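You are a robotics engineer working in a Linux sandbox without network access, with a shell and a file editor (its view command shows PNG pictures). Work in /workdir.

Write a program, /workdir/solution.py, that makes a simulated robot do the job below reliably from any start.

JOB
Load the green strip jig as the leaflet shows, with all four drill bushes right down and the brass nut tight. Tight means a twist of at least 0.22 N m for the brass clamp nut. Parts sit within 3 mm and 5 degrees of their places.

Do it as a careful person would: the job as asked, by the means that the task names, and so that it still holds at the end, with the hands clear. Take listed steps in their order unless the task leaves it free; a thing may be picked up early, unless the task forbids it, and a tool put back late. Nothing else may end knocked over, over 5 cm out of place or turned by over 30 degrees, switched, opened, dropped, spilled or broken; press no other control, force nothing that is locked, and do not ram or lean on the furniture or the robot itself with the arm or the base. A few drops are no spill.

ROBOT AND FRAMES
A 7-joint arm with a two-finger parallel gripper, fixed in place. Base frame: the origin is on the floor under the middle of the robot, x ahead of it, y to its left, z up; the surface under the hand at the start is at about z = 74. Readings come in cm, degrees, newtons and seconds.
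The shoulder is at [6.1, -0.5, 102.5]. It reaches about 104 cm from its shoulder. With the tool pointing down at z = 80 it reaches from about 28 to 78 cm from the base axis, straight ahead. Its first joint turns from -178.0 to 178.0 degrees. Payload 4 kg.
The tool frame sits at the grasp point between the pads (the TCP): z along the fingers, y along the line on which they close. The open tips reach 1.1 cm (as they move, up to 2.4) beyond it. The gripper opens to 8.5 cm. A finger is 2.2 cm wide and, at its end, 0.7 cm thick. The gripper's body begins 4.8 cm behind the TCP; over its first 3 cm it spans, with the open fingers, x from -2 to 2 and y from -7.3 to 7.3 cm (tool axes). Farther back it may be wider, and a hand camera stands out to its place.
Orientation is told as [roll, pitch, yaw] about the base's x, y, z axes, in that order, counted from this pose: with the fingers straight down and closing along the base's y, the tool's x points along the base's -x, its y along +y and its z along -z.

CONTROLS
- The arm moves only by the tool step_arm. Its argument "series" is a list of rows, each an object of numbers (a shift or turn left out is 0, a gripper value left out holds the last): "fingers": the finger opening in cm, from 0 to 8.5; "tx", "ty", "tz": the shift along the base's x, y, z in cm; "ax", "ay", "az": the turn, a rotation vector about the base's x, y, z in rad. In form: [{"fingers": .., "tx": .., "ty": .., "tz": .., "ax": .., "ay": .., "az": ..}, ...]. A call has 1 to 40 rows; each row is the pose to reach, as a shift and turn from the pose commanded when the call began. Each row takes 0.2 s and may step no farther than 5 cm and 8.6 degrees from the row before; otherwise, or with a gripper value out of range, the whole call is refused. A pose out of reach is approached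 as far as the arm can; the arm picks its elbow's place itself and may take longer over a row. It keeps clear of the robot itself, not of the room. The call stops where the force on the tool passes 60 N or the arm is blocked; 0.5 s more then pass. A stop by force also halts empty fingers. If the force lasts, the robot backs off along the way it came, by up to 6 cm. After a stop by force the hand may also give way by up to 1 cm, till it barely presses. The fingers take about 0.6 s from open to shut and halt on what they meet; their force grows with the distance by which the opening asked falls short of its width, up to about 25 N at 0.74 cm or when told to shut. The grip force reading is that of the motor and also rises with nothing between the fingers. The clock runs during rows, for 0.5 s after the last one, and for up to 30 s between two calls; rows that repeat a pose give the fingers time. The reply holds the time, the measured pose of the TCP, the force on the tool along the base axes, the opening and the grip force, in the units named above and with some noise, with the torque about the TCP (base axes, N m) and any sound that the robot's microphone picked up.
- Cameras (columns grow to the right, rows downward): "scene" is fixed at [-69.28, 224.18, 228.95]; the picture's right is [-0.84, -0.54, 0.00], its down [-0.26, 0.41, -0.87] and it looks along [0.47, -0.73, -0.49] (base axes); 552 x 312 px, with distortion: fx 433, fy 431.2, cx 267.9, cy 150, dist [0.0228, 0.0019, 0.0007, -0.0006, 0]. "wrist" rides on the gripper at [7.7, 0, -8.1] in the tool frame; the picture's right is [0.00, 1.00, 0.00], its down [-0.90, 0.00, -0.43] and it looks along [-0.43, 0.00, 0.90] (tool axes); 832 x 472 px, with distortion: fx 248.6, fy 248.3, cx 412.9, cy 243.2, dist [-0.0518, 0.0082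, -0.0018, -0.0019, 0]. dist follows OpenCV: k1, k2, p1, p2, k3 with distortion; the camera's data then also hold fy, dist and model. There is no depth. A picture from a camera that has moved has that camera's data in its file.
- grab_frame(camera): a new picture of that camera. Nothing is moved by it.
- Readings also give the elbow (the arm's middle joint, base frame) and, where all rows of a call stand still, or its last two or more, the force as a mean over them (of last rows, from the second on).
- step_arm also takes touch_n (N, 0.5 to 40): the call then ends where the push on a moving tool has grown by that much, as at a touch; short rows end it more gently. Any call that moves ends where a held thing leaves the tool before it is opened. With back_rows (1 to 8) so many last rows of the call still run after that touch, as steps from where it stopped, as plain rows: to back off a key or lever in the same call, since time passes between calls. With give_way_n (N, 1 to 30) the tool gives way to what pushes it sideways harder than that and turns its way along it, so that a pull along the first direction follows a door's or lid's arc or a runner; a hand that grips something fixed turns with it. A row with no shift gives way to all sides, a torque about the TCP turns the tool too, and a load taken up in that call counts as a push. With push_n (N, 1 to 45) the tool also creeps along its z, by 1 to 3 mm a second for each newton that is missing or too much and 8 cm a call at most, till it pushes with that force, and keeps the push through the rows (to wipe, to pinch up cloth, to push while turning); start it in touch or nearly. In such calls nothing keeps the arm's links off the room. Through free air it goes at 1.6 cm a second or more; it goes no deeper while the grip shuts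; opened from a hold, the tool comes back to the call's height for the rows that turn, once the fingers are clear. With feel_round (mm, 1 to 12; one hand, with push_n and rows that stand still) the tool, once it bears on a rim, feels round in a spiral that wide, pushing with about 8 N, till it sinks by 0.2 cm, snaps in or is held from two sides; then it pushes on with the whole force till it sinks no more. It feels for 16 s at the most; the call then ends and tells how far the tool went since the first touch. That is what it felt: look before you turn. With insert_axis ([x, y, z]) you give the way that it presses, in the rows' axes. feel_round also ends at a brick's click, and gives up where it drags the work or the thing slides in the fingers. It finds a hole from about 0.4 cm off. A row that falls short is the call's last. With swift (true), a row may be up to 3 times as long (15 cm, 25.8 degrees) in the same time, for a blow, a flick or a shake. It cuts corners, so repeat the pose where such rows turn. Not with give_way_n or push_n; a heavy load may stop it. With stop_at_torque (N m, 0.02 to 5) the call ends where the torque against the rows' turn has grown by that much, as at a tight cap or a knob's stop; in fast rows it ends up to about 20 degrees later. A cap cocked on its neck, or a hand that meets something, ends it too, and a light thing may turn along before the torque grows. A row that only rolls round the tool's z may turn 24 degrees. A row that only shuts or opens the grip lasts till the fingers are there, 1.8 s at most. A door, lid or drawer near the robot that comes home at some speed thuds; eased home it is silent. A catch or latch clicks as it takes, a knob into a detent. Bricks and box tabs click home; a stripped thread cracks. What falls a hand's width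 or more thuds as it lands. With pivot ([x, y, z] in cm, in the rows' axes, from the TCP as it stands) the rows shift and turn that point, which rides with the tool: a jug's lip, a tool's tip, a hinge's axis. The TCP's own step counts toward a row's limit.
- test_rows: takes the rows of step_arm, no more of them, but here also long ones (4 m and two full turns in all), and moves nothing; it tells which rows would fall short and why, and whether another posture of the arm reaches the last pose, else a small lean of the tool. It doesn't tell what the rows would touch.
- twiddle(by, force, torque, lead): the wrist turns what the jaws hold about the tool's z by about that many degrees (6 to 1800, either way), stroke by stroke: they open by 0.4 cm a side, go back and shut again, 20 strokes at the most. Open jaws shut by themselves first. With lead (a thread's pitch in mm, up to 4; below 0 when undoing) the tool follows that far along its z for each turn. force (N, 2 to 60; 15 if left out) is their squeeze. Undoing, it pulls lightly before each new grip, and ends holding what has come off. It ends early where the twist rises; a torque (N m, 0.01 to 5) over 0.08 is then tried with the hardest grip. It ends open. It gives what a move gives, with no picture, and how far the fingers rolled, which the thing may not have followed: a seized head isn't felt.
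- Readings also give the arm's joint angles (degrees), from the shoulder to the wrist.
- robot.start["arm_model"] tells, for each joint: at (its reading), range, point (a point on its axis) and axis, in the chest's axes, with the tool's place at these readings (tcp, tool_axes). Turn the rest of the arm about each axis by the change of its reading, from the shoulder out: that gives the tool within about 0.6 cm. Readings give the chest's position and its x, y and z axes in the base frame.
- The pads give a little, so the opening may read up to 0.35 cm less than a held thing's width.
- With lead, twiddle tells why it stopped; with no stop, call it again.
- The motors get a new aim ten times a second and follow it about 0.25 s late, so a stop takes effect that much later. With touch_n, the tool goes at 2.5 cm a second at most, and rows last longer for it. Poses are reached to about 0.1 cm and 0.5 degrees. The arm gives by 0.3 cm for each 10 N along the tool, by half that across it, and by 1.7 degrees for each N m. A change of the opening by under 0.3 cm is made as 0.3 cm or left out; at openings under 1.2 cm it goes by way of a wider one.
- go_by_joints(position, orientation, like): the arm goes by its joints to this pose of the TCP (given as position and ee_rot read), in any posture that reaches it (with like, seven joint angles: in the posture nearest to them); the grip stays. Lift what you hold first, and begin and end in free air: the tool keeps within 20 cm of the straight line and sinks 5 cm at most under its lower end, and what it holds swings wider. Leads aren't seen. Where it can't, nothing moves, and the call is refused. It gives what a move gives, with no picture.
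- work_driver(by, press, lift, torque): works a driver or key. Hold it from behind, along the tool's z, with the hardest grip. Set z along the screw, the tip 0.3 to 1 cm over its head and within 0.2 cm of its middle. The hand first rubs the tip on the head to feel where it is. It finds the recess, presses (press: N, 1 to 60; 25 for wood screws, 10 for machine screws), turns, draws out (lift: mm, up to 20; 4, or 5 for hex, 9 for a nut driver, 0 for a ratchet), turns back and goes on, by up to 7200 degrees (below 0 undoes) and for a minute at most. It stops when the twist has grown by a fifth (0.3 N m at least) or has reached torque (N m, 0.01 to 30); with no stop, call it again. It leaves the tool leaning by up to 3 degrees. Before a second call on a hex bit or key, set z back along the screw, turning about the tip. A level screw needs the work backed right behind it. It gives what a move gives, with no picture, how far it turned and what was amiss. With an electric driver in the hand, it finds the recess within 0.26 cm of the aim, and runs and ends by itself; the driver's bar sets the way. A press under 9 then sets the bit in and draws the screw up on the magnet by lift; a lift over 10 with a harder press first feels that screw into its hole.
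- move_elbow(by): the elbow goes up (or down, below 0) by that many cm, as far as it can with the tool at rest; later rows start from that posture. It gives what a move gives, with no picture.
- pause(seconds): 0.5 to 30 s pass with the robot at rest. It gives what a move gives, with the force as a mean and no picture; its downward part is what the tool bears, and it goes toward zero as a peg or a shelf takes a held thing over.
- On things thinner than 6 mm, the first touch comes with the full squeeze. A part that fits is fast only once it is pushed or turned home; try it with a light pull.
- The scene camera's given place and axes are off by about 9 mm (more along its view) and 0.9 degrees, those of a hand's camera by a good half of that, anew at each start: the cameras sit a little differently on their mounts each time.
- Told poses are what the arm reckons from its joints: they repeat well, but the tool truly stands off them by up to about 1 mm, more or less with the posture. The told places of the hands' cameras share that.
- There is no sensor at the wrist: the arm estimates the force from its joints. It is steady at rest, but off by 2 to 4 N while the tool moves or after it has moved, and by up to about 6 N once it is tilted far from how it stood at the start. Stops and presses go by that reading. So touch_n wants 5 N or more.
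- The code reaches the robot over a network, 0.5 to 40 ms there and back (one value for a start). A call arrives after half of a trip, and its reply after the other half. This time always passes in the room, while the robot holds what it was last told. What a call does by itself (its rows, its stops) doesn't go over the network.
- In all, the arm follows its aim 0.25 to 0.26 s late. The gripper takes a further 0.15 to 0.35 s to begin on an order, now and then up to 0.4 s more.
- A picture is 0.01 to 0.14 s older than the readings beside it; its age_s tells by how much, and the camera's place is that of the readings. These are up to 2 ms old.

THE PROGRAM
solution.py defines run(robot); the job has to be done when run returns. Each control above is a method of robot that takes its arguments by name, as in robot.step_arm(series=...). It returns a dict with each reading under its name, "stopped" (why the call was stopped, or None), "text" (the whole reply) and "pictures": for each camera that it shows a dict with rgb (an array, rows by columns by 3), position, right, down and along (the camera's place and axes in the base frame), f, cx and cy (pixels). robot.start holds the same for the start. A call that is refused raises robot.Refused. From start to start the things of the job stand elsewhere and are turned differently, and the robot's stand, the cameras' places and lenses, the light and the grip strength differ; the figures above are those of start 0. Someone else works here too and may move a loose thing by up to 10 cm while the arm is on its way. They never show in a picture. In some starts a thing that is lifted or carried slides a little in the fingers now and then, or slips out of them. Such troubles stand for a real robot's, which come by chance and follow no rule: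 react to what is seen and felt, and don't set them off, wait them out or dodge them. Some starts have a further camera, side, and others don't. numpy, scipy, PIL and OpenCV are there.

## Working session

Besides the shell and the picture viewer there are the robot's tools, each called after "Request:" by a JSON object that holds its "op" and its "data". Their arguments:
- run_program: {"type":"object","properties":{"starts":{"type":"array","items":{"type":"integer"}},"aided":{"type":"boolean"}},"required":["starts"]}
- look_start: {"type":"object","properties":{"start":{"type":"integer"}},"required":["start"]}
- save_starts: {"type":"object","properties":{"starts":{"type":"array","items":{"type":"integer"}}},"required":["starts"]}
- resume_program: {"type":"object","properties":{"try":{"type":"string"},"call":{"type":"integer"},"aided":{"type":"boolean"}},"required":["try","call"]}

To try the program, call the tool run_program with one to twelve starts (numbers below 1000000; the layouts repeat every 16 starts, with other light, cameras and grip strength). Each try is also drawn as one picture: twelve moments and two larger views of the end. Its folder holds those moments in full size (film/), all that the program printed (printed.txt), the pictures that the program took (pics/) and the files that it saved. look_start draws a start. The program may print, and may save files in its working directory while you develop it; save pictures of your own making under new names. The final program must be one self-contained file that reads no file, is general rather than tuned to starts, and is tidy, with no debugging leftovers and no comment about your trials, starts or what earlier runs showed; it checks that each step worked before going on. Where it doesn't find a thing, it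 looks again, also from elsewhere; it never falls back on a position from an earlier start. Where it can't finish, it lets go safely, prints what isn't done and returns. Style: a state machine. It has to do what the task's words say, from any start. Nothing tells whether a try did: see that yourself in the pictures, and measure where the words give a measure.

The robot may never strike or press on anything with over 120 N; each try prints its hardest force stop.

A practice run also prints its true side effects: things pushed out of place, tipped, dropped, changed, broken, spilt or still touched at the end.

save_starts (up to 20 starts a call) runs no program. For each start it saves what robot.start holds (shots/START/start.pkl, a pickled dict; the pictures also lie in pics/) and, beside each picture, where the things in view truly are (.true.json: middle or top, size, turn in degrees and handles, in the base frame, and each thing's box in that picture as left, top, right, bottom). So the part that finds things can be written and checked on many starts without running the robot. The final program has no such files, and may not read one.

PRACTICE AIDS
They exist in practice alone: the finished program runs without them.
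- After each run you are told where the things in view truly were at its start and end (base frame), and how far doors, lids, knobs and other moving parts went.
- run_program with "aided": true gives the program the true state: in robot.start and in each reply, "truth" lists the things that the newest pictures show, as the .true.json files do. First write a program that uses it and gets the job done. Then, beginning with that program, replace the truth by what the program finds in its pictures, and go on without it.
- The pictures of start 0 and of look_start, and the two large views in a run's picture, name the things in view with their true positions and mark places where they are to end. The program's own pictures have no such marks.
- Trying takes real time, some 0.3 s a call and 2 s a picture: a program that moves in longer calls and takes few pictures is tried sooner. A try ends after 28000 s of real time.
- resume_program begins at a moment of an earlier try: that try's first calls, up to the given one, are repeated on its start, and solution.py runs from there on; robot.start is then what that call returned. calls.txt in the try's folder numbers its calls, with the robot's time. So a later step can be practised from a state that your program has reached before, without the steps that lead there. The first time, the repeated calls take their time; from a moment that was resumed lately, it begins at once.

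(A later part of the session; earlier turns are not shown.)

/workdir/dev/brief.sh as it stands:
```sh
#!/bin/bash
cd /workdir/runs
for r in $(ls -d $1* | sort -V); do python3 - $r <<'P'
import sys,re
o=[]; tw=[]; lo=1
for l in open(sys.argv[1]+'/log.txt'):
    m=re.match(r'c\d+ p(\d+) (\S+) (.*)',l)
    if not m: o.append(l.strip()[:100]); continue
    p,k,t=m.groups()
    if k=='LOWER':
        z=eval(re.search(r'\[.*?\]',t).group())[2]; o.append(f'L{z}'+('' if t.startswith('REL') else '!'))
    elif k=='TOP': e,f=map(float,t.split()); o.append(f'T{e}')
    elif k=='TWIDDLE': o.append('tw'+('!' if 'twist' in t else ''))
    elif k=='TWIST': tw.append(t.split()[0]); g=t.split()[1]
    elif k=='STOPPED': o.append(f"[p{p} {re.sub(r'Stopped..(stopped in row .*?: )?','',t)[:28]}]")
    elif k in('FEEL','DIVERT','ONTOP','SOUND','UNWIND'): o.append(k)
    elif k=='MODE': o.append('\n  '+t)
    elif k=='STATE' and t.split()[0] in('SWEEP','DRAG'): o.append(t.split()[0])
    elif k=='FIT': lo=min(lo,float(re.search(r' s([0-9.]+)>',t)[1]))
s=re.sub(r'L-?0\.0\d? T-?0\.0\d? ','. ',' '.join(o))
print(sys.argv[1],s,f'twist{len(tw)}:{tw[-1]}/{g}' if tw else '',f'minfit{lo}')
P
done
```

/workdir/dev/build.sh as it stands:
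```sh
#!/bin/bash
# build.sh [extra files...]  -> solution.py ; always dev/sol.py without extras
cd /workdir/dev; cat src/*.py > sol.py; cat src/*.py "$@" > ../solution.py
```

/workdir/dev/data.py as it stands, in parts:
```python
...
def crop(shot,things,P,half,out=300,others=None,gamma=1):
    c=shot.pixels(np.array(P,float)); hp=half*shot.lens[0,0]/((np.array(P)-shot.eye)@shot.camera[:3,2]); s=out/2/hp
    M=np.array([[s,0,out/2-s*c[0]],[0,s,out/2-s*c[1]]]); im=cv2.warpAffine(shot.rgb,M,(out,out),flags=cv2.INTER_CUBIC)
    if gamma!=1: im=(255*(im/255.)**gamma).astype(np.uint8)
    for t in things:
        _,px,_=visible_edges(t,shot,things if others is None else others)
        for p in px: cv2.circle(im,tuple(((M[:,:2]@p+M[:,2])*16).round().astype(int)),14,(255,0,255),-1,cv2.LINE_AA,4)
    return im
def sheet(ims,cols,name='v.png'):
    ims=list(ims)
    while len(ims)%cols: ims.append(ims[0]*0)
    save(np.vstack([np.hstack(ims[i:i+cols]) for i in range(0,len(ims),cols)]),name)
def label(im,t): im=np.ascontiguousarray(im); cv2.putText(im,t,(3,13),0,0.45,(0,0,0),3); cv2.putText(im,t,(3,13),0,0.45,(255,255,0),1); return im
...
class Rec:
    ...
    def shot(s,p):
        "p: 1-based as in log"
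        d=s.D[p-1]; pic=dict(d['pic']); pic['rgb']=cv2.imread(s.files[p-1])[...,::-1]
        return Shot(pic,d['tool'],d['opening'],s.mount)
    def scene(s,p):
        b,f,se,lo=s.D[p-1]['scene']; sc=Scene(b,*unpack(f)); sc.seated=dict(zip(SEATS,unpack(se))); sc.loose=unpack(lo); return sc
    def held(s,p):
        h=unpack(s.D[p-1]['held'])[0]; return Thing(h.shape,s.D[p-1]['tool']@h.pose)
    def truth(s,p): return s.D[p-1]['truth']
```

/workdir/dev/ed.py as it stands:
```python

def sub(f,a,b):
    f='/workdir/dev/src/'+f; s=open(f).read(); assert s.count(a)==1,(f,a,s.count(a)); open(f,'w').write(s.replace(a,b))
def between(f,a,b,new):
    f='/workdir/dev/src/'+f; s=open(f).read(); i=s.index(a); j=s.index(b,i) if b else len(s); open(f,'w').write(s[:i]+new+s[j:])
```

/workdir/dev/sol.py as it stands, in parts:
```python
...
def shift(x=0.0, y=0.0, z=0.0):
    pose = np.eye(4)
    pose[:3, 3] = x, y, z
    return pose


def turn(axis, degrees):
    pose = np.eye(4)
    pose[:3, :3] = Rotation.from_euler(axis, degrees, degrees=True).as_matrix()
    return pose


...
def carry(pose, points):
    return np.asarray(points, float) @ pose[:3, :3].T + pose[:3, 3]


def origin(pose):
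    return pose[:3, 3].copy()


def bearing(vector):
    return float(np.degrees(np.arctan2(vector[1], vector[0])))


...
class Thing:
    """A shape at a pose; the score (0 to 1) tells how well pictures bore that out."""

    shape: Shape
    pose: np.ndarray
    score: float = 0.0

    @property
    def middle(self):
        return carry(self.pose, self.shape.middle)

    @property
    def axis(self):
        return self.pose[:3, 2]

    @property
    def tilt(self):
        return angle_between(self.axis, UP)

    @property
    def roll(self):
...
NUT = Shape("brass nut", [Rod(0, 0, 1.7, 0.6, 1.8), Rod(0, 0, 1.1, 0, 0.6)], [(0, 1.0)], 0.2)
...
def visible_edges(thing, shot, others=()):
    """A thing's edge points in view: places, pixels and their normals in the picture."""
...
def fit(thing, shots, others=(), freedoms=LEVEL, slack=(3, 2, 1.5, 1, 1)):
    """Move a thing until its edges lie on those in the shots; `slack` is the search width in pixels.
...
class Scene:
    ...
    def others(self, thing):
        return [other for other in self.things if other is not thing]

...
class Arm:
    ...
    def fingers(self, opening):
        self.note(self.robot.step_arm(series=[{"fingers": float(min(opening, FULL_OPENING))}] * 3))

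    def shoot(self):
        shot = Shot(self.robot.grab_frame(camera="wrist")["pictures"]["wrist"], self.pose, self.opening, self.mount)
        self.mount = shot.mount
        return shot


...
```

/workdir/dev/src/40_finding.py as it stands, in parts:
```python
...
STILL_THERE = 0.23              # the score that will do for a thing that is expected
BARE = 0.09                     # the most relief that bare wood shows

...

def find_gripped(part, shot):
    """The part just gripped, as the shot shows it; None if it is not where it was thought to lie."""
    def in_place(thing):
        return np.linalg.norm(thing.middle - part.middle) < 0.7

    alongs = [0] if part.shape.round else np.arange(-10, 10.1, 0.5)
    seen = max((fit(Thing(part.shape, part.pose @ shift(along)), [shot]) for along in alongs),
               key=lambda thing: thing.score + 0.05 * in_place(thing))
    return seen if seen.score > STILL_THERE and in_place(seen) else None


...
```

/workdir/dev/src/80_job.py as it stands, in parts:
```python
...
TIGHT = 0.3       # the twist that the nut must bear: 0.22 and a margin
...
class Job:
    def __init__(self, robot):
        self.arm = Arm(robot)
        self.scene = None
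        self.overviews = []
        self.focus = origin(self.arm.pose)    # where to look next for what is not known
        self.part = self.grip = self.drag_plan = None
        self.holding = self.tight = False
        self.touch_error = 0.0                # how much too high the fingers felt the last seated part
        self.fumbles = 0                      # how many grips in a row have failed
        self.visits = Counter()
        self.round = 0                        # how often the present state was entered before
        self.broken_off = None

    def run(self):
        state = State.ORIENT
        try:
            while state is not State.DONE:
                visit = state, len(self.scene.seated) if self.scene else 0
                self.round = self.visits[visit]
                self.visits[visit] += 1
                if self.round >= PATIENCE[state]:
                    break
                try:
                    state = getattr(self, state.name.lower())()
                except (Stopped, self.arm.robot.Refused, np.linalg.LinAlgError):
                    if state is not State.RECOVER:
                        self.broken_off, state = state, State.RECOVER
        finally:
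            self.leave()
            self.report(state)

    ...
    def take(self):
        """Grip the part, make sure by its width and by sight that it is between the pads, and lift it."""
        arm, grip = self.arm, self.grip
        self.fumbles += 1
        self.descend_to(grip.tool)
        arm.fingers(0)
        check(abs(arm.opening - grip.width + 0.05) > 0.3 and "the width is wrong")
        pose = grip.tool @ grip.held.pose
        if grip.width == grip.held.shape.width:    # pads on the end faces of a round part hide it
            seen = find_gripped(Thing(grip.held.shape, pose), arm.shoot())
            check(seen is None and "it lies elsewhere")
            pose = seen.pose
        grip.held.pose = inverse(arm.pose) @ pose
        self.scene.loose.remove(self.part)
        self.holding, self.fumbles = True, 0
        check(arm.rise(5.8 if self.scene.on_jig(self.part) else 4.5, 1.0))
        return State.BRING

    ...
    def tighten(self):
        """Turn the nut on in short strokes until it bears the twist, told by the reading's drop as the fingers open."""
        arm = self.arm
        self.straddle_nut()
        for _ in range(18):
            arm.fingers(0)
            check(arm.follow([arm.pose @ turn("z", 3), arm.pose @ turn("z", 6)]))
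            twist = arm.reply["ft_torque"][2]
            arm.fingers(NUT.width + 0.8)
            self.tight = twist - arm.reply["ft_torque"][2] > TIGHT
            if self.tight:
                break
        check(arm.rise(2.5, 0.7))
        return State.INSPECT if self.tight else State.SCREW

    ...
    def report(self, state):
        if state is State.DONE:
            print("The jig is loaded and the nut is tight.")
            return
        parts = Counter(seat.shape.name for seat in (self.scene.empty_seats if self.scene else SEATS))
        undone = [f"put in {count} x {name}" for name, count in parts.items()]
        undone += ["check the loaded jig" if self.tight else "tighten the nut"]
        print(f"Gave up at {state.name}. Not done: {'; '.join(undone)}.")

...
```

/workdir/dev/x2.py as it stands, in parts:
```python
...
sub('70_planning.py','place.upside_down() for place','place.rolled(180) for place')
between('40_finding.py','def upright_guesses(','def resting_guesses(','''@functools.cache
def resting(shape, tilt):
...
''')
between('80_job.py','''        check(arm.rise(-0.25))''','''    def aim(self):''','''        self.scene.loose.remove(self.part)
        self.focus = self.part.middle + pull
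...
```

Request:
{"op": "run_program", "data": {"starts": [4101,4102,4103,4104,4105,4106,4107,4108]}}

```text
start 4101: the program ran to its end; ended at 823 s after 328 calls; force stops 0; side effects: none; picture: runs/028_start4101/film.png
truly, at the start (base frame, cm): steel wear strip middle [53.6, 17.6, 74.6], turned 159.0 degrees; blue bush plate middle [79.8, 29.2, 74.7], turned 60.0 degrees; large drill bush middle [59.7, -5.6, 75.3], turned 73.0 degrees; large drill bush middle [83.6, -8.1, 75.9], turned -113.0 degrees; small drill bush middle [72.0, -13.7, 75.3], turned 153.0 degrees; small drill bush middle [85.2, -17.5, 75.0], turned -113.0 degrees; clamp collar middle [54.6, -6.4, 74.7], turned 84.0 degrees; brass clamp nut middle [54.3, -25.0, 74.9], turned 107.0 degrees
truly, at the end (base frame, cm): steel wear strip middle [71.0, 5.0, 76.6], turned 90.0 degrees; blue bush plate middle [71.0, 4.9, 77.9], turned 90.0 degrees; large drill bush middle [71.0, -1.2, 78.5], turned 27.0 degrees; large drill bush middle [71.0, 11.1, 78.5], turned -30.0 degrees; small drill bush middle [71.0, 1.6, 78.5], turned -176.0 degrees; small drill bush middle [71.0, 8.2, 78.5], turned 146.0 degrees; clamp collar middle [71.0, 5.0, 79.3], turned 159.0 degrees; brass clamp nut middle [71.0, 5.0, 80.9], turned -168.0 degrees; drill bush block middle [82.9, -9.7, 74.9], turned -113.0 degrees; leaflet middle [101.5, -3.1, 87.3], turned -88.0 degrees
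The jig is loaded and the nut is tight.

start 4102: the program ran to its end; ended at 715 s after 270 calls; force stops 0; side effects: none; picture: runs/028_start4102/film.png
truly, at the start (base frame, cm): steel wear strip middle [67.2, 49.2, 74.6], turned 43.0 degrees; blue bush plate middle [54.6, 34.7, 74.7], turned -157.0 degrees; large drill bush middle [56.4, 1.8, 75.3], turned -162.0 degrees; large drill bush middle [62.1, -11.0, 75.3], turned -30.0 degrees; small drill bush middle [72.3, -14.5, 75.9], turned -90.0 degrees; small drill bush middle [78.0, -15.1, 75.3], turned 83.0 degrees; clamp collar middle [75.2, -1.4, 74.7], turned 132.0 degrees; brass clamp nut middle [56.0, -13.2, 74.9], turned 38.0 degrees; drill bush block middle [72.3, -12.5, 74.9], turned -90.0 degrees
truly, at the end (base frame, cm): steel wear strip middle [66.0, 15.0, 76.6], turned 90.0 degrees; blue bush plate middle [66.0, 15.0, 77.9], turned -90.0 degrees; large drill bush middle [66.0, 21.2, 78.5], turned -103.0 degrees; large drill bush middle [66.0, 8.8, 78.5], turned 45.0 degrees; small drill bush middle [65.9, 11.7, 78.5], turned 0.0 degrees; small drill bush middle [66.0, 18.2, 78.5], turned 173.0 degrees; clamp collar middle [66.1, 15.0, 79.3], turned 162.0 degrees; brass clamp nut middle [66.0, 15.0, 80.9], turned 62.0 degrees; leaflet middle [91.0, 15.5, 87.3], turned -93.0 degrees; drill bush block middle [72.3, -12.5, 74.9], turned -90.0 degrees
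The jig is loaded and the nut is tight.

start 4103: the program ran to its end; ended at 769 s after 297 calls; force stops 0; side effects: none; picture: runs/028_start4103/film.png
truly, at the start (base frame, cm): steel wear strip middle [49.3, -50.5, 74.6], turned 6.0 degrees; blue bush plate middle [66.2, -60.5, 74.7], turned -172.0 degrees; large drill bush middle [10.0, -66.2, 75.9], turned -179.0 degrees; large drill bush middle [16.9, -74.0, 75.3], turned 22.0 degrees; small drill bush middle [7.4, -60.1, 75.3], turned -122.0 degrees; small drill bush middle [4.2, -54.6, 75.3], turned 19.0 degrees; clamp collar middle [19.7, -54.5, 74.7], turned -146.0 degrees; brass clamp nut middle [4.6, -38.7, 74.9], turned 30.0 degrees
truly, at the end (base frame, cm): steel wear strip middle [35.0, -61.0, 76.6], turned 0.0 degrees; blue bush plate middle [35.0, -61.0, 77.9], turned -180.0 degrees; large drill bush middle [28.8, -61.0, 78.5], turned -135.0 degrees; large drill bush middle [41.2, -61.0, 78.5], turned 97.0 degrees; small drill bush middle [31.7, -61.0, 78.5], turned -46.0 degrees; small drill bush middle [38.3, -61.0, 78.5], turned 48.0 degrees; clamp collar middle [35.1, -61.0, 79.3], turned -73.0 degrees; brass clamp nut middle [35.0, -61.0, 80.9], turned 86.0 degrees; leaflet middle [48.1, -78.2, 87.3], turned -180.0 degrees; drill bush block middle [4.6, -66.4, 74.9], turned -179.0 degrees
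The jig is loaded and the nut is tight.

start 4104: the program ran to its end; ended at 1001 s after 413 calls; force stops 0; side effects: none; picture: runs/028_start4104/film.png
truly, at the start (base frame, cm): steel wear strip middle [45.7, 41.8, 74.6], turned 160.0 degrees; blue bush plate middle [71.1, 31.5, 74.7], turned -109.0 degrees; large drill bush middle [68.7, 6.0, 75.3], turned 102.0 degrees; large drill bush middle [67.2, -8.2, 75.9], turned -93.0 degrees; small drill bush middle [63.3, -3.4, 74.9], turned 91.0 degrees; small drill bush middle [78.6, -11.3, 75.3], turned -99.0 degrees; clamp collar middle [57.8, -7.3, 74.7], turned 70.0 degrees; brass clamp nut middle [49.2, -10.0, 74.9], turned 116.0 degrees; drill bush block middle [67.1, -10.0, 74.9], turned -93.0 degrees
truly, at the end (base frame, cm): steel wear strip middle [61.0, 15.0, 76.6], turned 90.0 degrees; blue bush plate middle [61.0, 15.0, 77.9], turned -90.0 degrees; large drill bush middle [61.0, 21.2, 78.5], turned 176.0 degrees; large drill bush middle [61.0, 8.8, 78.5], turned 12.0 degrees; small drill bush middle [61.0, 11.7, 78.5], turned -90.0 degrees; small drill bush middle [61.0, 18.3, 78.5], turned -30.0 degrees; clamp collar middle [61.0, 15.0, 79.3], turned 102.0 degrees; brass clamp nut middle [61.0, 15.0, 80.9], turned 160.0 degrees; leaflet middle [92.0, 11.0, 87.3], turned -91.0 degrees; drill bush block middle [67.1, -10.0, 74.9], turned -93.0 degrees
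The jig is loaded and the nut is tight.

start 4105: the program ran to its end; ended at 717 s after 270 calls; force stops 0; side effects: none; picture: runs/028_start4105/film.png
truly, at the start (base frame, cm): steel wear strip middle [46.2, 1.4, 74.6], turned 67.0 degrees; blue bush plate middle [62.6, 41.7, 74.7], turned -75.0 degrees; large drill bush middle [69.4, -8.3, 75.3], turned -52.0 degrees; large drill bush middle [53.2, -13.8, 75.3], turned -129.0 degrees; small drill bush middle [62.7, -11.7, 75.3], turned 130.0 degrees; small drill bush middle [58.5, -16.9, 75.3], turned 93.0 degrees; clamp collar middle [69.2, 7.6, 74.7], turned 18.0 degrees; brass clamp nut middle [49.9, -25.4, 74.9], turned 155.0 degrees; drill bush block middle [66.0, -22.0, 74.9], turned -90.0 degrees; leaflet middle [87.8, 5.7, 87.3], turned -74.0 degrees
truly, at the end (base frame, cm): steel wear strip middle [61.0, 5.0, 76.6], turned 90.0 degrees; blue bush plate middle [61.0, 5.0, 77.9], turned -90.0 degrees; large drill bush middle [61.0, -1.2, 78.5], turned -52.0 degrees; large drill bush middle [61.0, 11.2, 78.5], turned -53.0 degrees; small drill bush middle [61.0, 1.7, 78.5], turned 145.0 degrees; small drill bush middle [60.9, 8.3, 78.5], turned -176.0 degrees; clamp collar middle [61.0, 5.0, 79.3], turned 94.0 degrees; brass clamp nut middle [61.0, 5.0, 80.9], turned -116.0 degrees; leaflet middle [87.8, 5.7, 87.3], turned -74.0 degrees; drill bush block middle [66.0, -22.0, 74.9], turned -90.0 degrees
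The jig is loaded and the nut is tight.

start 4106: the program ran to its end; ended at 837 s after 321 calls; force stops 0; side effects: none; picture: runs/028_start4106/film.png
truly, at the start (base frame, cm): steel wear strip middle [57.0, 32.0, 74.6], turned 63.0 degrees; blue bush plate middle [70.6, 7.3, 74.7], turned 72.0 degrees; large drill bush middle [76.5, -8.2, 75.3], turned 106.0 degrees; large drill bush middle [56.9, -15.9, 75.3], turned -111.0 degrees; small drill bush middle [65.5, -17.5, 75.9], turned -86.0 degrees; small drill bush middle [60.8, -31.7, 75.3], turned -168.0 degrees; clamp collar middle [50.0, 10.0, 74.7], turned -163.0 degrees; brass clamp nut middle [57.9, -8.1, 74.9], turned -92.0 degrees
truly, at the end (base frame, cm): steel wear strip middle [61.0, 10.0, 76.6], turned 90.0 degrees; blue bush plate middle [61.0, 10.0, 77.9], turned 90.0 degrees; large drill bush middle [61.0, 3.9, 78.5], turned 120.0 degrees; large drill bush middle [61.0, 16.2, 78.5], turned -17.0 degrees; small drill bush middle [61.0, 13.3, 78.5], turned 20.0 degrees; small drill bush middle [61.0, 6.7, 78.5], turned -48.0 degrees; clamp collar middle [61.0, 10.0, 79.3], turned -88.0 degrees; brass clamp nut middle [61.0, 10.0, 80.9], turned -24.0 degrees; leaflet middle [91.9, 10.4, 87.3], turned -96.0 degrees; drill bush block middle [65.4, -15.5, 74.9], turned -86.0 degrees
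The jig is loaded and the nut is tight.

start 4107: the program ran to its end; ended at 822 s after 319 calls; force stops 0; side effects: none; picture: runs/028_start4107/film.png
truly, at the start (base frame, cm): steel wear strip middle [56.4, 52.6, 74.6], turned -69.0 degrees; blue bush plate middle [49.6, 27.8, 74.7], turned 100.0 degrees; large drill bush middle [58.9, 3.4, 75.3], turned -143.0 degrees; large drill bush middle [70.0, -5.9, 75.3], turned 99.0 degrees; small drill bush middle [76.3, -3.9, 74.9], turned -67.0 degrees; small drill bush middle [60.7, -2.4, 75.3], turned 135.0 degrees; clamp collar middle [47.6, 12.1, 74.7], turned -84.0 degrees; brass clamp nut middle [43.5, -8.0, 74.9], turned -40.0 degrees
truly, at the end (base frame, cm): steel wear strip middle [66.0, 20.0, 76.6], turned -90.0 degrees; blue bush plate middle [66.0, 20.0, 77.9], turned 90.0 degrees; large drill bush middle [66.0, 13.8, 78.5], turned -83.0 degrees; large drill bush middle [66.0, 26.2, 78.5], turned -166.0 degrees; small drill bush middle [66.0, 23.3, 78.5], turned 76.0 degrees; small drill bush middle [66.0, 16.7, 78.5], turned -165.0 degrees; clamp collar middle [66.0, 20.0, 79.3], turned -71.0 degrees; brass clamp nut middle [66.0, 20.0, 80.9], turned 34.0 degrees; leaflet middle [85.6, 32.8, 87.3], turned -75.0 degrees; drill bush block middle [79.7, -0.9, 74.9], turned -64.0 degrees
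The jig is loaded and the nut is tight.

start 4108: the program ran to its end; ended at 842 s after 319 calls; force stops 0; side effects: none; picture: runs/028_start4108/film.png
truly, at the start (base frame, cm): steel wear strip middle [55.7, 43.9, 74.6], turned -7.0 degrees; blue bush plate middle [71.8, 36.8, 74.7], turned -89.0 degrees; large drill bush middle [60.1, 6.4, 75.3], turned 100.0 degrees; large drill bush middle [70.2, 8.0, 75.9], turned -107.0 degrees; small drill bush middle [73.9, -6.1, 75.3], turned -71.0 degrees; small drill bush middle [57.4, -12.4, 75.3], turned 16.0 degrees; clamp collar middle [71.3, -11.6, 74.7], turned -8.0 degrees; brass clamp nut middle [48.4, -9.8, 74.9], turned 174.0 degrees; drill bush block middle [69.6, 6.3, 74.9], turned -107.0 degrees
truly, at the end (base frame, cm): steel wear strip middle [61.0, 24.9, 76.6], turned -90.0 degrees; blue bush plate middle [61.0, 25.0, 77.9], turned -90.0 degrees; large drill bush middle [61.0, 31.2, 78.5], turned 174.0 degrees; large drill bush middle [61.0, 18.8, 78.5], turned -22.0 degrees; small drill bush middle [61.0, 28.3, 78.5], turned 34.0 degrees; small drill bush middle [61.0, 21.7, 78.5], turned 105.0 degrees; clamp collar middle [61.0, 25.0, 79.3], turned 52.0 degrees; brass clamp nut middle [61.0, 25.0, 80.9], turned -118.0 degrees; drill bush block middle [69.6, 6.3, 74.9], turned -107.0 degrees; leaflet middle [90.5, 17.6, 87.3], turned -98.0 degrees
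The jig is loaded and the nut is tight.
```

```bash
cd /workdir/runs/028_start4104; ls; ls film | head -20; head -5 calls.txt | cut -c1-400; tail -22 calls.txt | cut -c1-300; cat printed.txt; ls pics | head -5; cat pics/$(ls pics | grep json | sed -n 20p) | head -c 700
```

```text
calls.txt
film
film.png
pics
printed.txt
solution.py
00_0s.png
01_33s.png
02_99s.png
03_129s.png
04_164s.png
05_210s.png
06_310s.png
07_387s.png
08_477s.png
09_592s.png
10_893s.png
11_1001s.png
1 1.9 s step_arm
2 3.7 s step_arm
3 12.1 s go_by_joints
4 15.6 s step_arm
5 15.6 s grab_frame
392 962.9 s step_arm
393 964.2 s step_arm
394 966.9 s step_arm
395 968.2 s step_arm
396 970.3 s step_arm
397 971.4 s step_arm
398 972.8 s step_arm
399 974.8 s step_arm
400 975.9 s step_arm
401 977.6 s step_arm
402 979.2 s step_arm
403 980.3 s step_arm
404 981.8 s step_arm
405 983.8 s step_arm
406 985.3 s step_arm
407 990.7 s step_arm
408 991.6 s step_arm
409 991.6 s grab_frame
410 997.0 s step_arm
411 998.6 s step_arm
412 998.6 s grab_frame
413 1000.8 s step_arm
The jig is loaded and the nut is tight.
000_scene.json
000_scene.png
000_wrist.json
000_wrist.png
006_wrist.json
{"position": [52.8, 39.06, 84.75], "right": [-0.3456, -0.9384, 0.0012], "down": [-0.849, 0.3132, 0.4254], "along": [-0.3996, 0.146, -0.9049], "f": 248.6, "cx": 412.9, "cy": 243.2, "fy": 248.3, "dist": [-0.0518, 0.0082, -0.0018, -0.0019, 0], "model": "radial", "age_s": 0.032}
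```

View /workdir/runs/028_start4104/film.png

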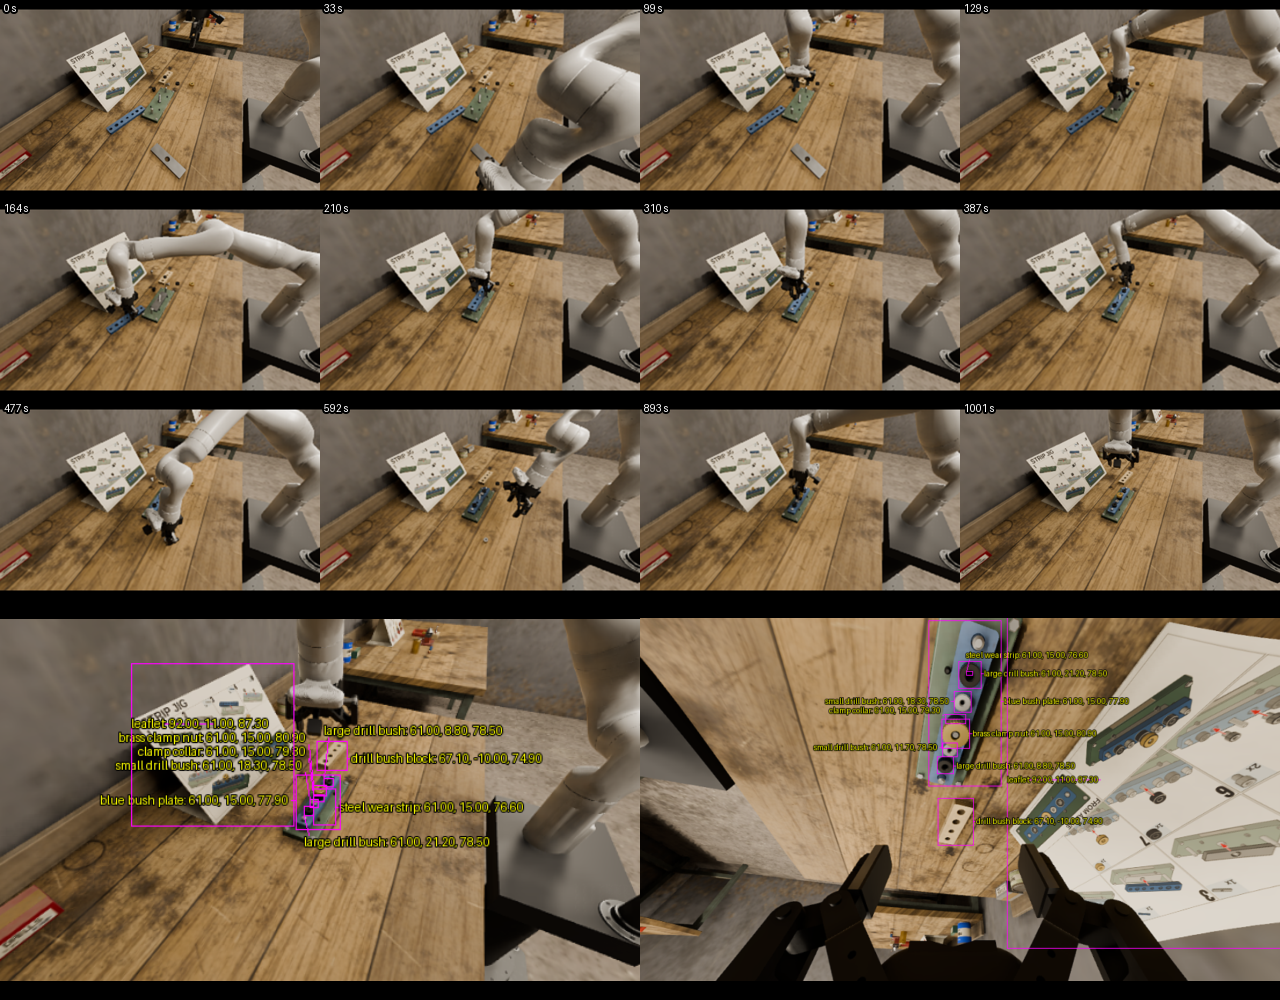

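```bash
cd /workdir/dev; python3 - <<'E'
from ed import *
sub('80_job.py','''                except (Stopped, self.arm.robot.Refused, np.linalg.LinAlgError):
                    if state''','''                except (Stopped, self.arm.robot.Refused, np.linalg.LinAlgError) as trouble:
                    print(f"{state.name} broke off: {trouble}")
                    if state''')
sub('80_job.py','''        self.holding = self.tight = False
''','''        self.holding = False
        self.twist = 0.0                      # the twist that the nut was last felt to bear
''')
sub('80_job.py','''    def run(self):
''','''    @property
    def tight(self):
        return self.twist > TIGHT

    def run(self):
''')
sub('80_job.py','''            twist = arm.reply["ft_torque"][2]
            arm.fingers(NUT.width + 0.8)
            self.tight = twist - arm.reply["ft_torque"][2] > TIGHT
''','''            gripping = arm.reply["ft_torque"][2]
            arm.fingers(NUT.width + 0.8)
            self.twist = gripping - arm.reply["ft_torque"][2]
''')
sub('80_job.py','''print("The jig is loaded and the nut is tight.")''','''print(f"The jig is loaded and the nut bears a twist of {self.twist:.2f} N m.")''')
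E
grep -n "self.tight\b" src/80_job.py; ./build.sh debug.py
```

```text
124:            return State.INSPECT if self.tight else State.SCREW
281:            if self.tight:
284:        return State.INSPECT if self.tight else State.SCREW
331:        undone += ["check the loaded jig" if self.tight else "tighten the nut"]
```

Request:
{"op": "run_program", "data": {"starts": [4104,4106,4108], "aided": true}}

```text
start 4104: the program ran to its end; ended at 1019 s after 441 calls; force stops 0; side effects: none; picture: runs/029_start4104/film.png
truly, at the start (base frame, cm): steel wear strip middle [45.7, 41.8, 74.6], turned 160.0 degrees; blue bush plate middle [71.1, 31.5, 74.7], turned -109.0 degrees; large drill bush middle [68.7, 6.0, 75.3], turned 102.0 degrees; large drill bush middle [67.2, -8.2, 75.9], turned -93.0 degrees; small drill bush middle [63.3, -3.4, 74.9], turned 91.0 degrees; small drill bush middle [78.6, -11.3, 75.3], turned -99.0 degrees; clamp collar middle [57.8, -7.3, 74.7], turned 70.0 degrees; brass clamp nut middle [49.2, -10.0, 74.9], turned 116.0 degrees; drill bush block middle [67.1, -10.0, 74.9], turned -93.0 degrees
truly, at the end (base frame, cm): steel wear strip middle [61.0, 15.0, 76.6], turned 90.0 degrees; blue bush plate middle [61.0, 15.0, 77.9], turned -90.0 degrees; large drill bush middle [61.0, 21.2, 78.5], turned 176.0 degrees; large drill bush middle [61.0, 8.7, 78.5], turned -60.0 degrees; small drill bush middle [61.1, 18.3, 78.5], turned -71.0 degrees; small drill bush middle [61.1, 11.7, 78.5], turned -131.0 degrees; clamp collar middle [61.0, 15.0, 79.3], turned 161.0 degrees; brass clamp nut middle [61.0, 15.0, 80.9], turned -173.0 degrees; leaflet middle [92.0, 11.0, 87.3], turned -91.0 degrees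; drill bush block middle [67.1, -10.0, 74.9], turned -93.0 degrees
TAKE broke off: it lies elsewhere
TAKE broke off: it lies elsewhere
TAKE broke off: it lies elsewhere
The jig is loaded and the nut bears a twist of 0.34 N m.
430s cpu88 307MB 441c 87p RECOVER5x3 SEARCH5x5 LOWER5x3

start 4106: the program ran to its end; ended at 739 s after 289 calls; force stops 0; side effects: none; picture: runs/029_start4106/film.png
truly, at the start (base frame, cm): steel wear strip middle [57.0, 32.0, 74.6], turned 63.0 degrees; blue bush plate middle [70.6, 7.3, 74.7], turned 72.0 degrees; large drill bush middle [76.5, -8.2, 75.3], turned 106.0 degrees; large drill bush middle [56.9, -15.9, 75.3], turned -111.0 degrees; small drill bush middle [65.5, -17.5, 75.9], turned -86.0 degrees; small drill bush middle [60.8, -31.7, 75.3], turned -168.0 degrees; clamp collar middle [50.0, 10.0, 74.7], turned -163.0 degrees; brass clamp nut middle [57.9, -8.1, 74.9], turned -92.0 degrees
truly, at the end (base frame, cm): steel wear strip middle [61.0, 10.0, 76.6], turned 90.0 degrees; blue bush plate middle [61.0, 10.0, 77.9], turned 90.0 degrees; large drill bush middle [61.1, 3.8, 78.5], turned 121.0 degrees; large drill bush middle [61.1, 16.2, 78.5], turned -7.0 degrees; small drill bush middle [61.1, 6.7, 78.5], turned -52.0 degrees; small drill bush middle [61.0, 13.3, 78.5], turned -60.0 degrees; clamp collar middle [61.0, 10.0, 79.3], turned -150.0 degrees; brass clamp nut middle [61.0, 10.0, 80.9], turned -25.0 degrees; leaflet middle [91.9, 10.4, 87.3], turned -96.0 degrees; drill bush block middle [65.4, -15.5, 74.9], turned -86.0 degrees
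AIM broke off: something has moved
The jig is loaded and the nut bears a twist of 0.47 N m.
283s cpu43 302MB 289c 47p RECOVER5x1 SEARCH5x1

start 4108: the program ran to its end; ended at 932 s after 377 calls; force stops 0; side effects: none; picture: runs/029_start4108/film.png
truly, at the start (base frame, cm): steel wear strip middle [55.7, 43.9, 74.6], turned -7.0 degrees; blue bush plate middle [71.8, 36.8, 74.7], turned -89.0 degrees; large drill bush middle [60.1, 6.4, 75.3], turned 100.0 degrees; large drill bush middle [70.2, 8.0, 75.9], turned -107.0 degrees; small drill bush middle [73.9, -6.1, 75.3], turned -71.0 degrees; small drill bush middle [57.4, -12.4, 75.3], turned 16.0 degrees; clamp collar middle [71.3, -11.6, 74.7], turned -8.0 degrees; brass clamp nut middle [48.4, -9.8, 74.9], turned 174.0 degrees; drill bush block middle [69.6, 6.3, 74.9], turned -107.0 degrees
truly, at the end (base frame, cm): steel wear strip middle [61.0, 24.9, 76.6], turned -90.0 degrees; blue bush plate middle [61.0, 25.0, 77.9], turned -90.0 degrees; large drill bush middle [60.9, 31.2, 78.5], turned 59.0 degrees; large drill bush middle [61.0, 18.8, 78.5], turned -75.0 degrees; small drill bush middle [61.0, 28.3, 78.5], turned 44.0 degrees; small drill bush middle [61.0, 21.7, 78.5], turned 75.0 degrees; clamp collar middle [61.0, 25.0, 79.3], turned 75.0 degrees; brass clamp nut middle [61.0, 25.0, 80.9], turned -119.0 degrees; drill bush block middle [69.6, 6.3, 74.9], turned -107.0 degrees; leaflet middle [90.5, 17.6, 87.3], turned -98.0 degrees
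TAKE broke off: stopped in row 8: the held thing left the tool; the commanded pose is now the measured one
TAKE broke off: stopped in row 6: the held thing left the tool; the commanded pose is now the measured one
TAKE broke off: stopped in row 8: the held thing left the tool; the commanded pose is now the measured one
The jig is loaded and the nut bears a twist of 0.62 N m.
377s cpu85 318MB 377c 75p RECOVER1x2 SEARCH1x2 RECOVER2x1 SEARCH2x1 LOWER3x3 SEARCH3x2
```

```bash
cd /workdir/dev; ./brief.sh 029; grep -E "GRIP|STOPPED|DRAGPLAN" ../runs/029_start4104/log.txt | cut -c1-160
```

```text
029_start4104 . . . . . [p34 it lies elsewhere')] [p40 it lies elsewhere')] L-0.1 [p53 it lies elsewhere')] L0.04 . . . tw T-0.41 tw T-0.44 tw! T-0.16 twist14:0.34/23.10 minfit0.21
029_start4106 . L0.18 T0.02 . L0.1 T0.09 . [p32 something has moved')] . . L0.14 T0.1 tw T-0.3 tw T-0.43 tw! T-0.07 T0.06 twist3:0.47/25.50 minfit0.31
029_start4108 L-0.1 T-0.09 [p22 the held thing left the tool] [p28 the held thing left the tool] . [p37 the held thing left the tool] . L0.09 L-0.13 . L0.12 T-0.06 L0.15 T-0.06 L0.02 T-0.1 . tw T-0.43 tw T-0.52 tw! T-0.17 twist1:0.62/36.90 minfit0.37
c38 p16 GRIP <steel strip [45.72, 41.68, 74.64] y160.0 t0.0 s0.72> [57.58, 46.39, 76.54, -66.41, 0.0] 5.80 0.35 True 0.00
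c62 p20 GRIP <blue plate [71.06, 31.41, 74.74] y70.6 t0.0 s0.68> [71.19, 24.93, 76.54, 45.63, 0.0] 5.80 1.15 True 0.00
c85 p23 GRIP <large bush [67.11, -8.2, 75.94] y-93.3 t0.0 s0.71> [61.66, -7.64, 78.64, 64.37, 0.0] 4.19 0.27 True 0.00
c106 p26 GRIP <large bush [68.62, 5.95, 75.34] y0.1 t0.0 s0.65> [62.91, 5.44, 78.04, 9.63, 0.0] 4.19 0.23 True 0.00
c127 p29 GRIP <small bush [78.55, -11.33, 75.34] y-0.0 t0.0 s0.55> [73.34, -8.78, 78.2, -51.23, 8.0] 3.76 1.34 True 8.00
c149 p32 GRIP <small bush [63.33, -3.42, 74.97] y176.6 t73.0 s0.48> [57.05, -3.4, 76.92, 0.03, -16.0] 3.76 17.66 False 1.00
c157 p34 STOPPED Stopped('it lies elsewhere')
c168 p38 GRIP <small bush [63.34, -3.31, 74.97] y173.5 t73.0 s0.51> [57.05, -3.28, 76.92, -3.18, -16.0] 3.76 17.68 False 1.00
c176 p40 STOPPED Stopped('it lies elsewhere')
c187 p44 GRIP <small bush [62.96, -2.92, 75.02] y176.3 t90.0 s0.48> [56.34, -2.92, 76.72, -0.8, 0.0] 3.76 16.29 False 0.00
c212 p51 GRIP <small bush [48.61, 34.71, 75.02] y-54.9 t90.0 s0.40> [54.88, 37.34, 76.71, 87.79, 48.0] 3.76 6.06 False -42.00
c220 p53 STOPPED Stopped('it lies elsewhere')
c231 p57 GRIP <small bush [48.72, 34.81, 75.02] y-55.9 t90.0 s0.37> [54.99, 37.35, 76.71, 86.73, 48.0] 3.76 6.05 False -42.00
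c283 p76 GRIP <small bush [48.96, 34.78, 75.35] y0.1 t0.0 s0.55> [55.28, 39.0, 78.08, 51.05, 0.0] 3.76 0.24 True 0.00
c305 p79 GRIP <collar [57.77, -7.31, 74.75] y-0.1 t0.0 s0.76> [52.28, -8.02, 76.73, 7.94, 0.0] 4.60 0.25 True 0.00
c326 p82 GRIP <brass nut [49.14, -10.06, 74.95] y-0.1 t0.0 s0.67> [44.3, -13.11, 76.92, 13.01, 0.0] 5.19 0.25 True 0.00
```

```bash
cd /workdir/dev; cat > t25.py <<'E'
from data import *
R=Rec(sys.argv[1]); ims=[]
for p in map(int,sys.argv[2:]):
    s=R.shot(p); sc=R.scene(p); T=[t for t in R.truth(p) if 'bush' in t['name'] and np.linalg.norm(np.array(t['centre'])-origin(s.tool))<5]
    part=min(sc.loose,key=lambda t:np.linalg.norm(t.middle-origin(s.tool)))
    seen=fit(part,[s]); print(p,part.middle.round(2),round(part.tilt),bearing(part.axis),'fit',seen.middle.round(2),round(seen.score,2),bearing(seen.axis),[(t['centre'],t['yaw'],t['tilt']) for t in T],s.opening, len(visible_edges(part,s)[0]))
    ims+=[label(crop(s,[],part.middle,3,300),str(p)),crop(s,[seen],part.middle,3,300)]
sheet(ims,4)
E
python3 t25.py 029_start4104 33 34 40 46 52 53
```

```text
33 [63.33 -3.42 74.97] 73 176.62532647912028 fit [63.31 -3.41 74.97] 0.38 175.71383617821834 [] 3.75 106
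34 [63.33 -3.42 74.97] 73 175.61023681567875 fit [63.33 -3.48 74.97] 0.21 176.98071373504442 [([63.3, -3.4, 74.9], 91.0, 72)] 1.96 76
40 [63.32 -3.32 74.97] 73 173.25770330634396 fit [63.36 -3.4  74.97] 0.21 173.98637248778795 [([63.4, -3.3, 74.9], 93.0, 72)] 1.99 77
46 [62.96 -2.94 75.02] 90 175.55745599260607 fit [62.94 -2.93 75.02] 0.55 175.9151474754893 [([63.0, -2.9, 75.0], 86.0, 90)] 1.99 76
52 [48.61 34.71 75.02] 90 -54.87246995356201 fit [48.66 34.85 75.02] 0.38 -55.80251549276782 [] 3.75 100
53 [48.65 34.86 75.02] 90 -55.85334714641654 fit [48.72 34.92 75.02] 0.25 -57.65675781367407 [([48.7, 34.8, 75.0], -148.0, 90)] 1.93 61
```

View /workdir/dev/v.png

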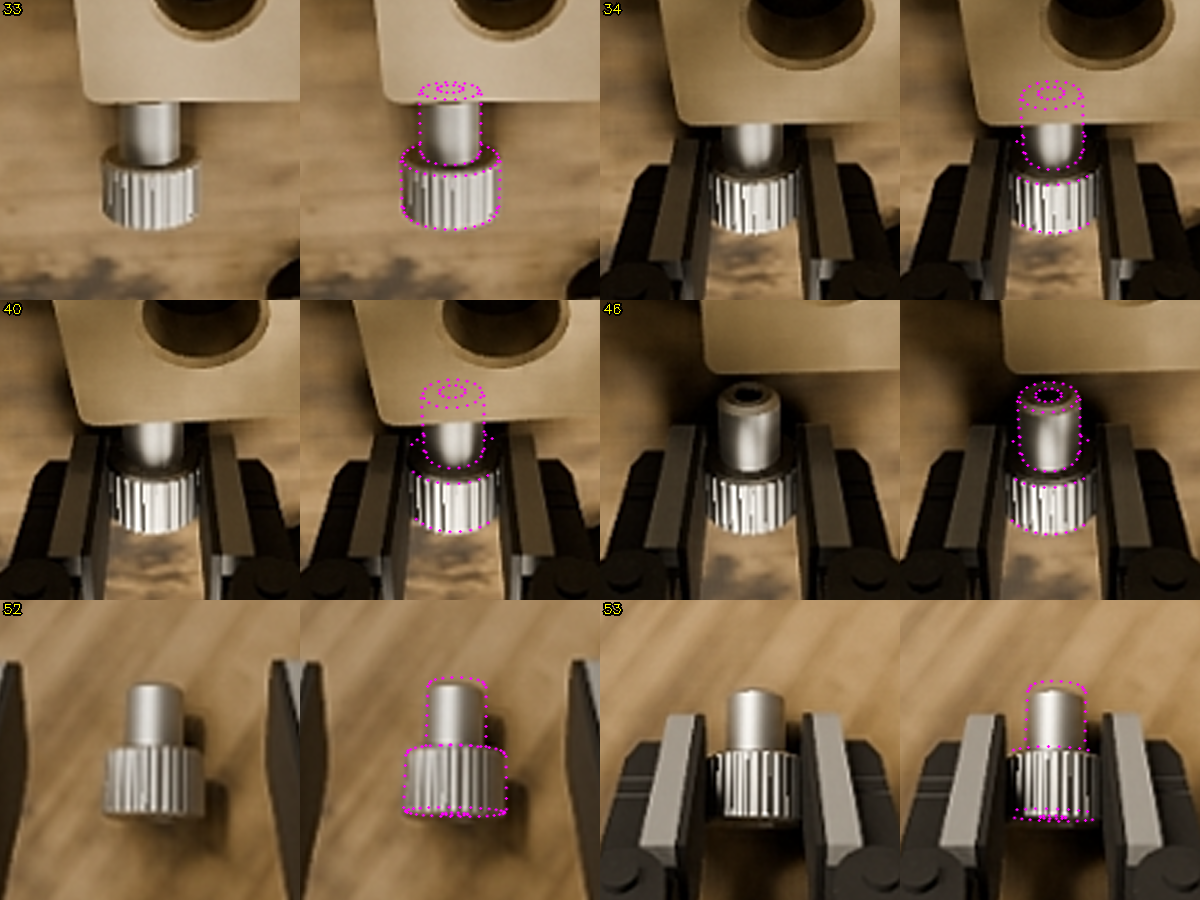

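```bash
cd /workdir/dev; cat > t26.py <<'E'
from data import *
import re
out=[]
for run in sorted(os.path.basename(r) for r in glob.glob('/workdir/runs/02[079]*') if os.path.exists(r+'/shots.pkl')):
    L=open(f'/workdir/runs/{run}/log.txt').read().split('\n'); R=Rec(run)
    for i,l in enumerate(L):
        m=re.match(r'c\d+ p(\d+) STATE TAKE',l)
        if not m: continue
        p=int(m[1])+1; nxt=next(x for x in L[i+1:] if ' STATE ' in x)
        if int(nxt.split()[1][1:])!=p: continue
        s=R.shot(p); sc=R.scene(p); part=min(sc.loose,key=lambda t:np.linalg.norm(t.middle-carry(s.tool,(0,0,1.5))))
        if not part.shape.round: continue
        a=fit(part,[s]).score; b=fit(part,[s],sc.others(part)).score
        # the same place with the part shifted away or the wrong way up
        wrong=fit(Thing(part.shape,shift(*part.middle)@turn('z',bearing(s.tool[:3,1]))@turn('x',90)@shift(*-part.middle)@part.pose),[s],sc.others(part)).score
        out.append((round(b,2),round(a,2),round(wrong,2),run,p,part.shape.name,round(part.tilt),'REJ' if 'RECOVER' in nxt else ''))
out.sort(); print(len(out)); [print(*o) for o in out[:14]]; print(np.percentile([o[2] for o in out],[5,25,50,75,95])); print([o for o in out if o[-1]])
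E
python3 t26.py | sed 's/np.float64//g'
```

```text
202
0.19 0.19 0.13 020_start4 51 small bush 180 REJ
0.25 0.25 0.15 029_start4104 53 small bush 90 REJ
0.26 0.26 0.08 027_start6 46 large bush 180 
0.27 0.24 0.19 027_start10 65 small bush 25 REJ
0.28 0.28 0.13 027_start0 93 small bush 90 
0.29 0.29 0.21 020_start7 57 small bush 0 REJ
0.29 0.29 0.22 027_start6 72 small bush 0 REJ
0.32 0.32 0.08 027_start6 53 large bush 90 
0.32 0.32 0.12 027_start10 37 large bush 90 
0.32 0.32 0.14 020_start7 69 small bush 73 
0.32 0.32 0.2 027_start10 48 large bush 90 
0.32 0.32 0.21 027_start10 30 large bush 0 
0.32 0.32 0.23 020_start7 63 small bush 0 REJ
0.32 0.32 0.28 027_start8 51 large bush 90 
[0.12   0.17   0.19   0.22   0.2795]
[((0.19), (0.19), (0.13), '020_start4', 51, 'small bush', 180, 'REJ'), ((0.25), (0.25), (0.15), '029_start4104', 53, 'small bush', 90, 'REJ'), ((0.27), (0.24), (0.19), '027_start10', 65, 'small bush', 25, 'REJ'), ((0.29), (0.29), (0.21), '020_start7', 57, 'small bush', 0, 'REJ'), ((0.29), (0.29), (0.22), '027_start6', 72, 'small bush', 0, 'REJ'), ((0.32), (0.32), (0.23), '020_start7', 63, 'small bush', 0, 'REJ'), ((0.34), (0.34), (0.25), '027_start8', 118, 'small bush', 0, 'REJ'), ((0.35), (0.21), (0.26), '029_start4104', 40, 'small bush', 73, 'REJ'), ((0.35), (0.35), (0.19), '027_start0', 61, 'small bush', 0, 'REJ'), ((0.36), (0.2), (0.25), '027_start8', 98, 'small bush', 73, 'REJ'), ((0.39), (0.21), (0.24), '029_start4104', 34, 'small bush', 73, 'REJ'), ((0.39), (0.33), (0.21), '027_start13', 56, 'small bush', 0, 'REJ'), ((0.39), (0.39), (0.2), '027_start6', 63, 'small bush', 0, 'REJ'), ((0.4), (0.4), (0.18), '027_start0', 103, 'collar', 0, 'REJ'), ((0.4), (0.4), (0.19), '020_start4', 42, 'small bush', 0, 'REJ'), ((0.41), (0.36), (0.23), '027_start10',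 56, 'small bush', 0, 'REJ'), ((0.41), (0.41), (0.2), '027_start8', 92, 'small bush', 0, 'REJ'), ((0.41), (0.41), (0.23), '027_start13', 78, 'small bush', 0, 'REJ'), ((0.42), (0.42), (0.18), '027_start0', 70, 'small bush', 0, 'REJ'), ((0.42), (0.42), (0.2), '020_start5', 44, 'small bush', 0, 'REJ'), ((0.42), (0.42), (0.26), '027_start8', 188, 'small bush', 0, 'REJ'), ((0.44), (0.38), (0.17), '027_start0', 29, 'large bush', 0, 'REJ'), ((0.44), (0.44), (0.22), '027_start3', 85, 'small bush', 0, 'REJ'), ((0.44), (0.44), (0.23), '027_start6', 40, 'large bush', 0, 'REJ'), ((0.45), (0.45), (0.19), '020_start14', 29, 'large bush', 0, 'REJ'), ((0.46), (0.41), (0.19), '020_start14', 38, 'large bush', 0, 'REJ'), ((0.46), (0.43), (0.13), '027_start8', 25, 'large bush', 0, 'REJ'), ((0.46), (0.46), (0.16), '027_start8', 145, 'small bush', 90, 'REJ'), ((0.46), (0.46), (0.19), '027_start3', 94, 'small bush', 0, 'REJ'), ((0.46), (0.46), (0.21), '020_start14', 47, 'small bush', 0, 'REJ'), ((0.47), (0.47), (0.2), '027_start10', 98, 'brass nut', 0, 'REJ'), ((0.47), (0.47), (0.22), '020_start14', 68, 'brass nut', 0, 'REJ'), ((0.48), (0.4), (0.15), '027_start3', 38, 'large bush', 0, 'REJ'), ((0.48), (0.48), (0.29), '027_start6', 96, 'collar', 0, 'REJ'), ((0.49), (0.49), (0.21), '027_start13', 24, 'large bush', 0, 'REJ'), ((0.49), (0.49), (0.21), '027_start3', 110, 'collar', 0, 'REJ'), ((0.49), (0.49), (0.23), '027_start13', 40, 'large bush', 0, 'REJ'), ((0.49), (0.49), (0.23), '027_start6', 24, 'large bush', 0, 'REJ'), ((0.5), (0.45), (0.19), '020_start7', 34, 'large bush', 0, 'REJ'), ((0.5), (0.5), (0.22), '027_start10', 42, 'large bush', 0, 'REJ'), ((0.5), (0.5), (0.23), '027_start10', 24, 'large bush', 0, 'REJ'), ((0.51), (0.42), (0.21), '027_start3', 29, 'large bush', 0, 'REJ'), ((0.51),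 (0.51), (0.2), '027_start0', 52, 'large bush', 0, 'REJ'), ((0.51), (0.51), (0.31), '020_start14', 59, 'collar', 0, 'REJ'), ((0.52), (0.52), (0.14), '020_start4', 64, 'small bush', 90, 'REJ'), ((0.52), (0.52), (0.18), '020_start5', 84, 'brass nut', 0, 'REJ'), ((0.52), (0.52), (0.21), '027_start8', 65, 'large bush', 0, 'REJ'), ((0.52), (0.52), (0.26), '020_start5', 27, 'large bush', 0, 'REJ'), ((0.53), (0.53), (0.17), '027_start13', 122, 'brass nut', 0, 'REJ'), ((0.53), (0.53), (0.22), '027_start6', 105, 'brass nut', 0, 'REJ'), ((0.55), (0.55), (0.19), '020_start4', 33, 'large bush', 0, 'REJ'), ((0.55), (0.55), (0.2), '029_start4108', 37, 'large bush', 0, 'REJ'), ((0.55), (0.55), (0.21), '020_start11', 70, 'brass nut', 0, 'REJ'), ((0.56), (0.56), (0.25), '027_start8', 71, 'large bush', 0, 'REJ'), ((0.57), (0.57), (0.17), '027_start0', 112, 'brass nut', 0, 'REJ'), ((0.57), (0.57), (0.18), '020_start4', 24, 'large bush', 0, 'REJ'), ((0.57), (0.57), (0.2), '020_start11', 24, 'large bush', 0, 'REJ'), ((0.58), (0.58), (0.19), '027_start3', 119, 'brass nut', 0, 'REJ'), ((0.58), (0.58), (0.24), '020_start7', 87, 'collar', 0, 'REJ'), ((0.59), (0.59), (0.18), '020_start11', 63, 'collar', 0, 'REJ'), ((0.59), (0.59), (0.19), '027_start13', 113, 'collar', 0, 'REJ'), ((0.59), (0.59), (0.27), '020_start5', 77, 'collar', 0, 'REJ'), ((0.6), (0.6), (0.21), '020_start4', 87, 'brass nut', 0, 'REJ'), ((0.61), (0.61), (0.2), '027_start8', 273, 'brass nut', 0, 'REJ'), ((0.61), (0.61), (0.21), '020_start4', 80, 'collar', 0, 'REJ'), ((0.61), (0.61), (0.26), '027_start10', 89, 'collar', 0, 'REJ'), ((0.7), (0.7), (0.28), '027_start8', 197, 'collar', 0, 'REJ')]
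```

```bash
cd /workdir/dev; python3 - <<'E'
from ed import *
sub('40_finding.py','''BARE = 0.09 ''','''GLIMPSED = 0.18                 # the score that will do for a part that the pads also feel
BARE = 0.09 ''')
sub('40_finding.py','def find_gripped(part, shot):','def find_gripped(part, shot, others):')
sub('40_finding.py','''shift(along)), [shot]) for along in alongs),''','''shift(along)), [shot], others) for along in alongs),''')
sub('40_finding.py','''seen.score > STILL_THERE and in_place''','''seen.score > GLIMPSED and in_place''')
sub('80_job.py','''find_gripped(Thing(grip.held.shape, pose), arm.shoot())''','''find_gripped(Thing(grip.held.shape, pose), arm.shoot(), self.scene.others(self.part))''')
E
./build.sh debug.py; awk 'length>120{print FILENAME":"FNR": "length}' src/*.py
```

```text
(no output)
```

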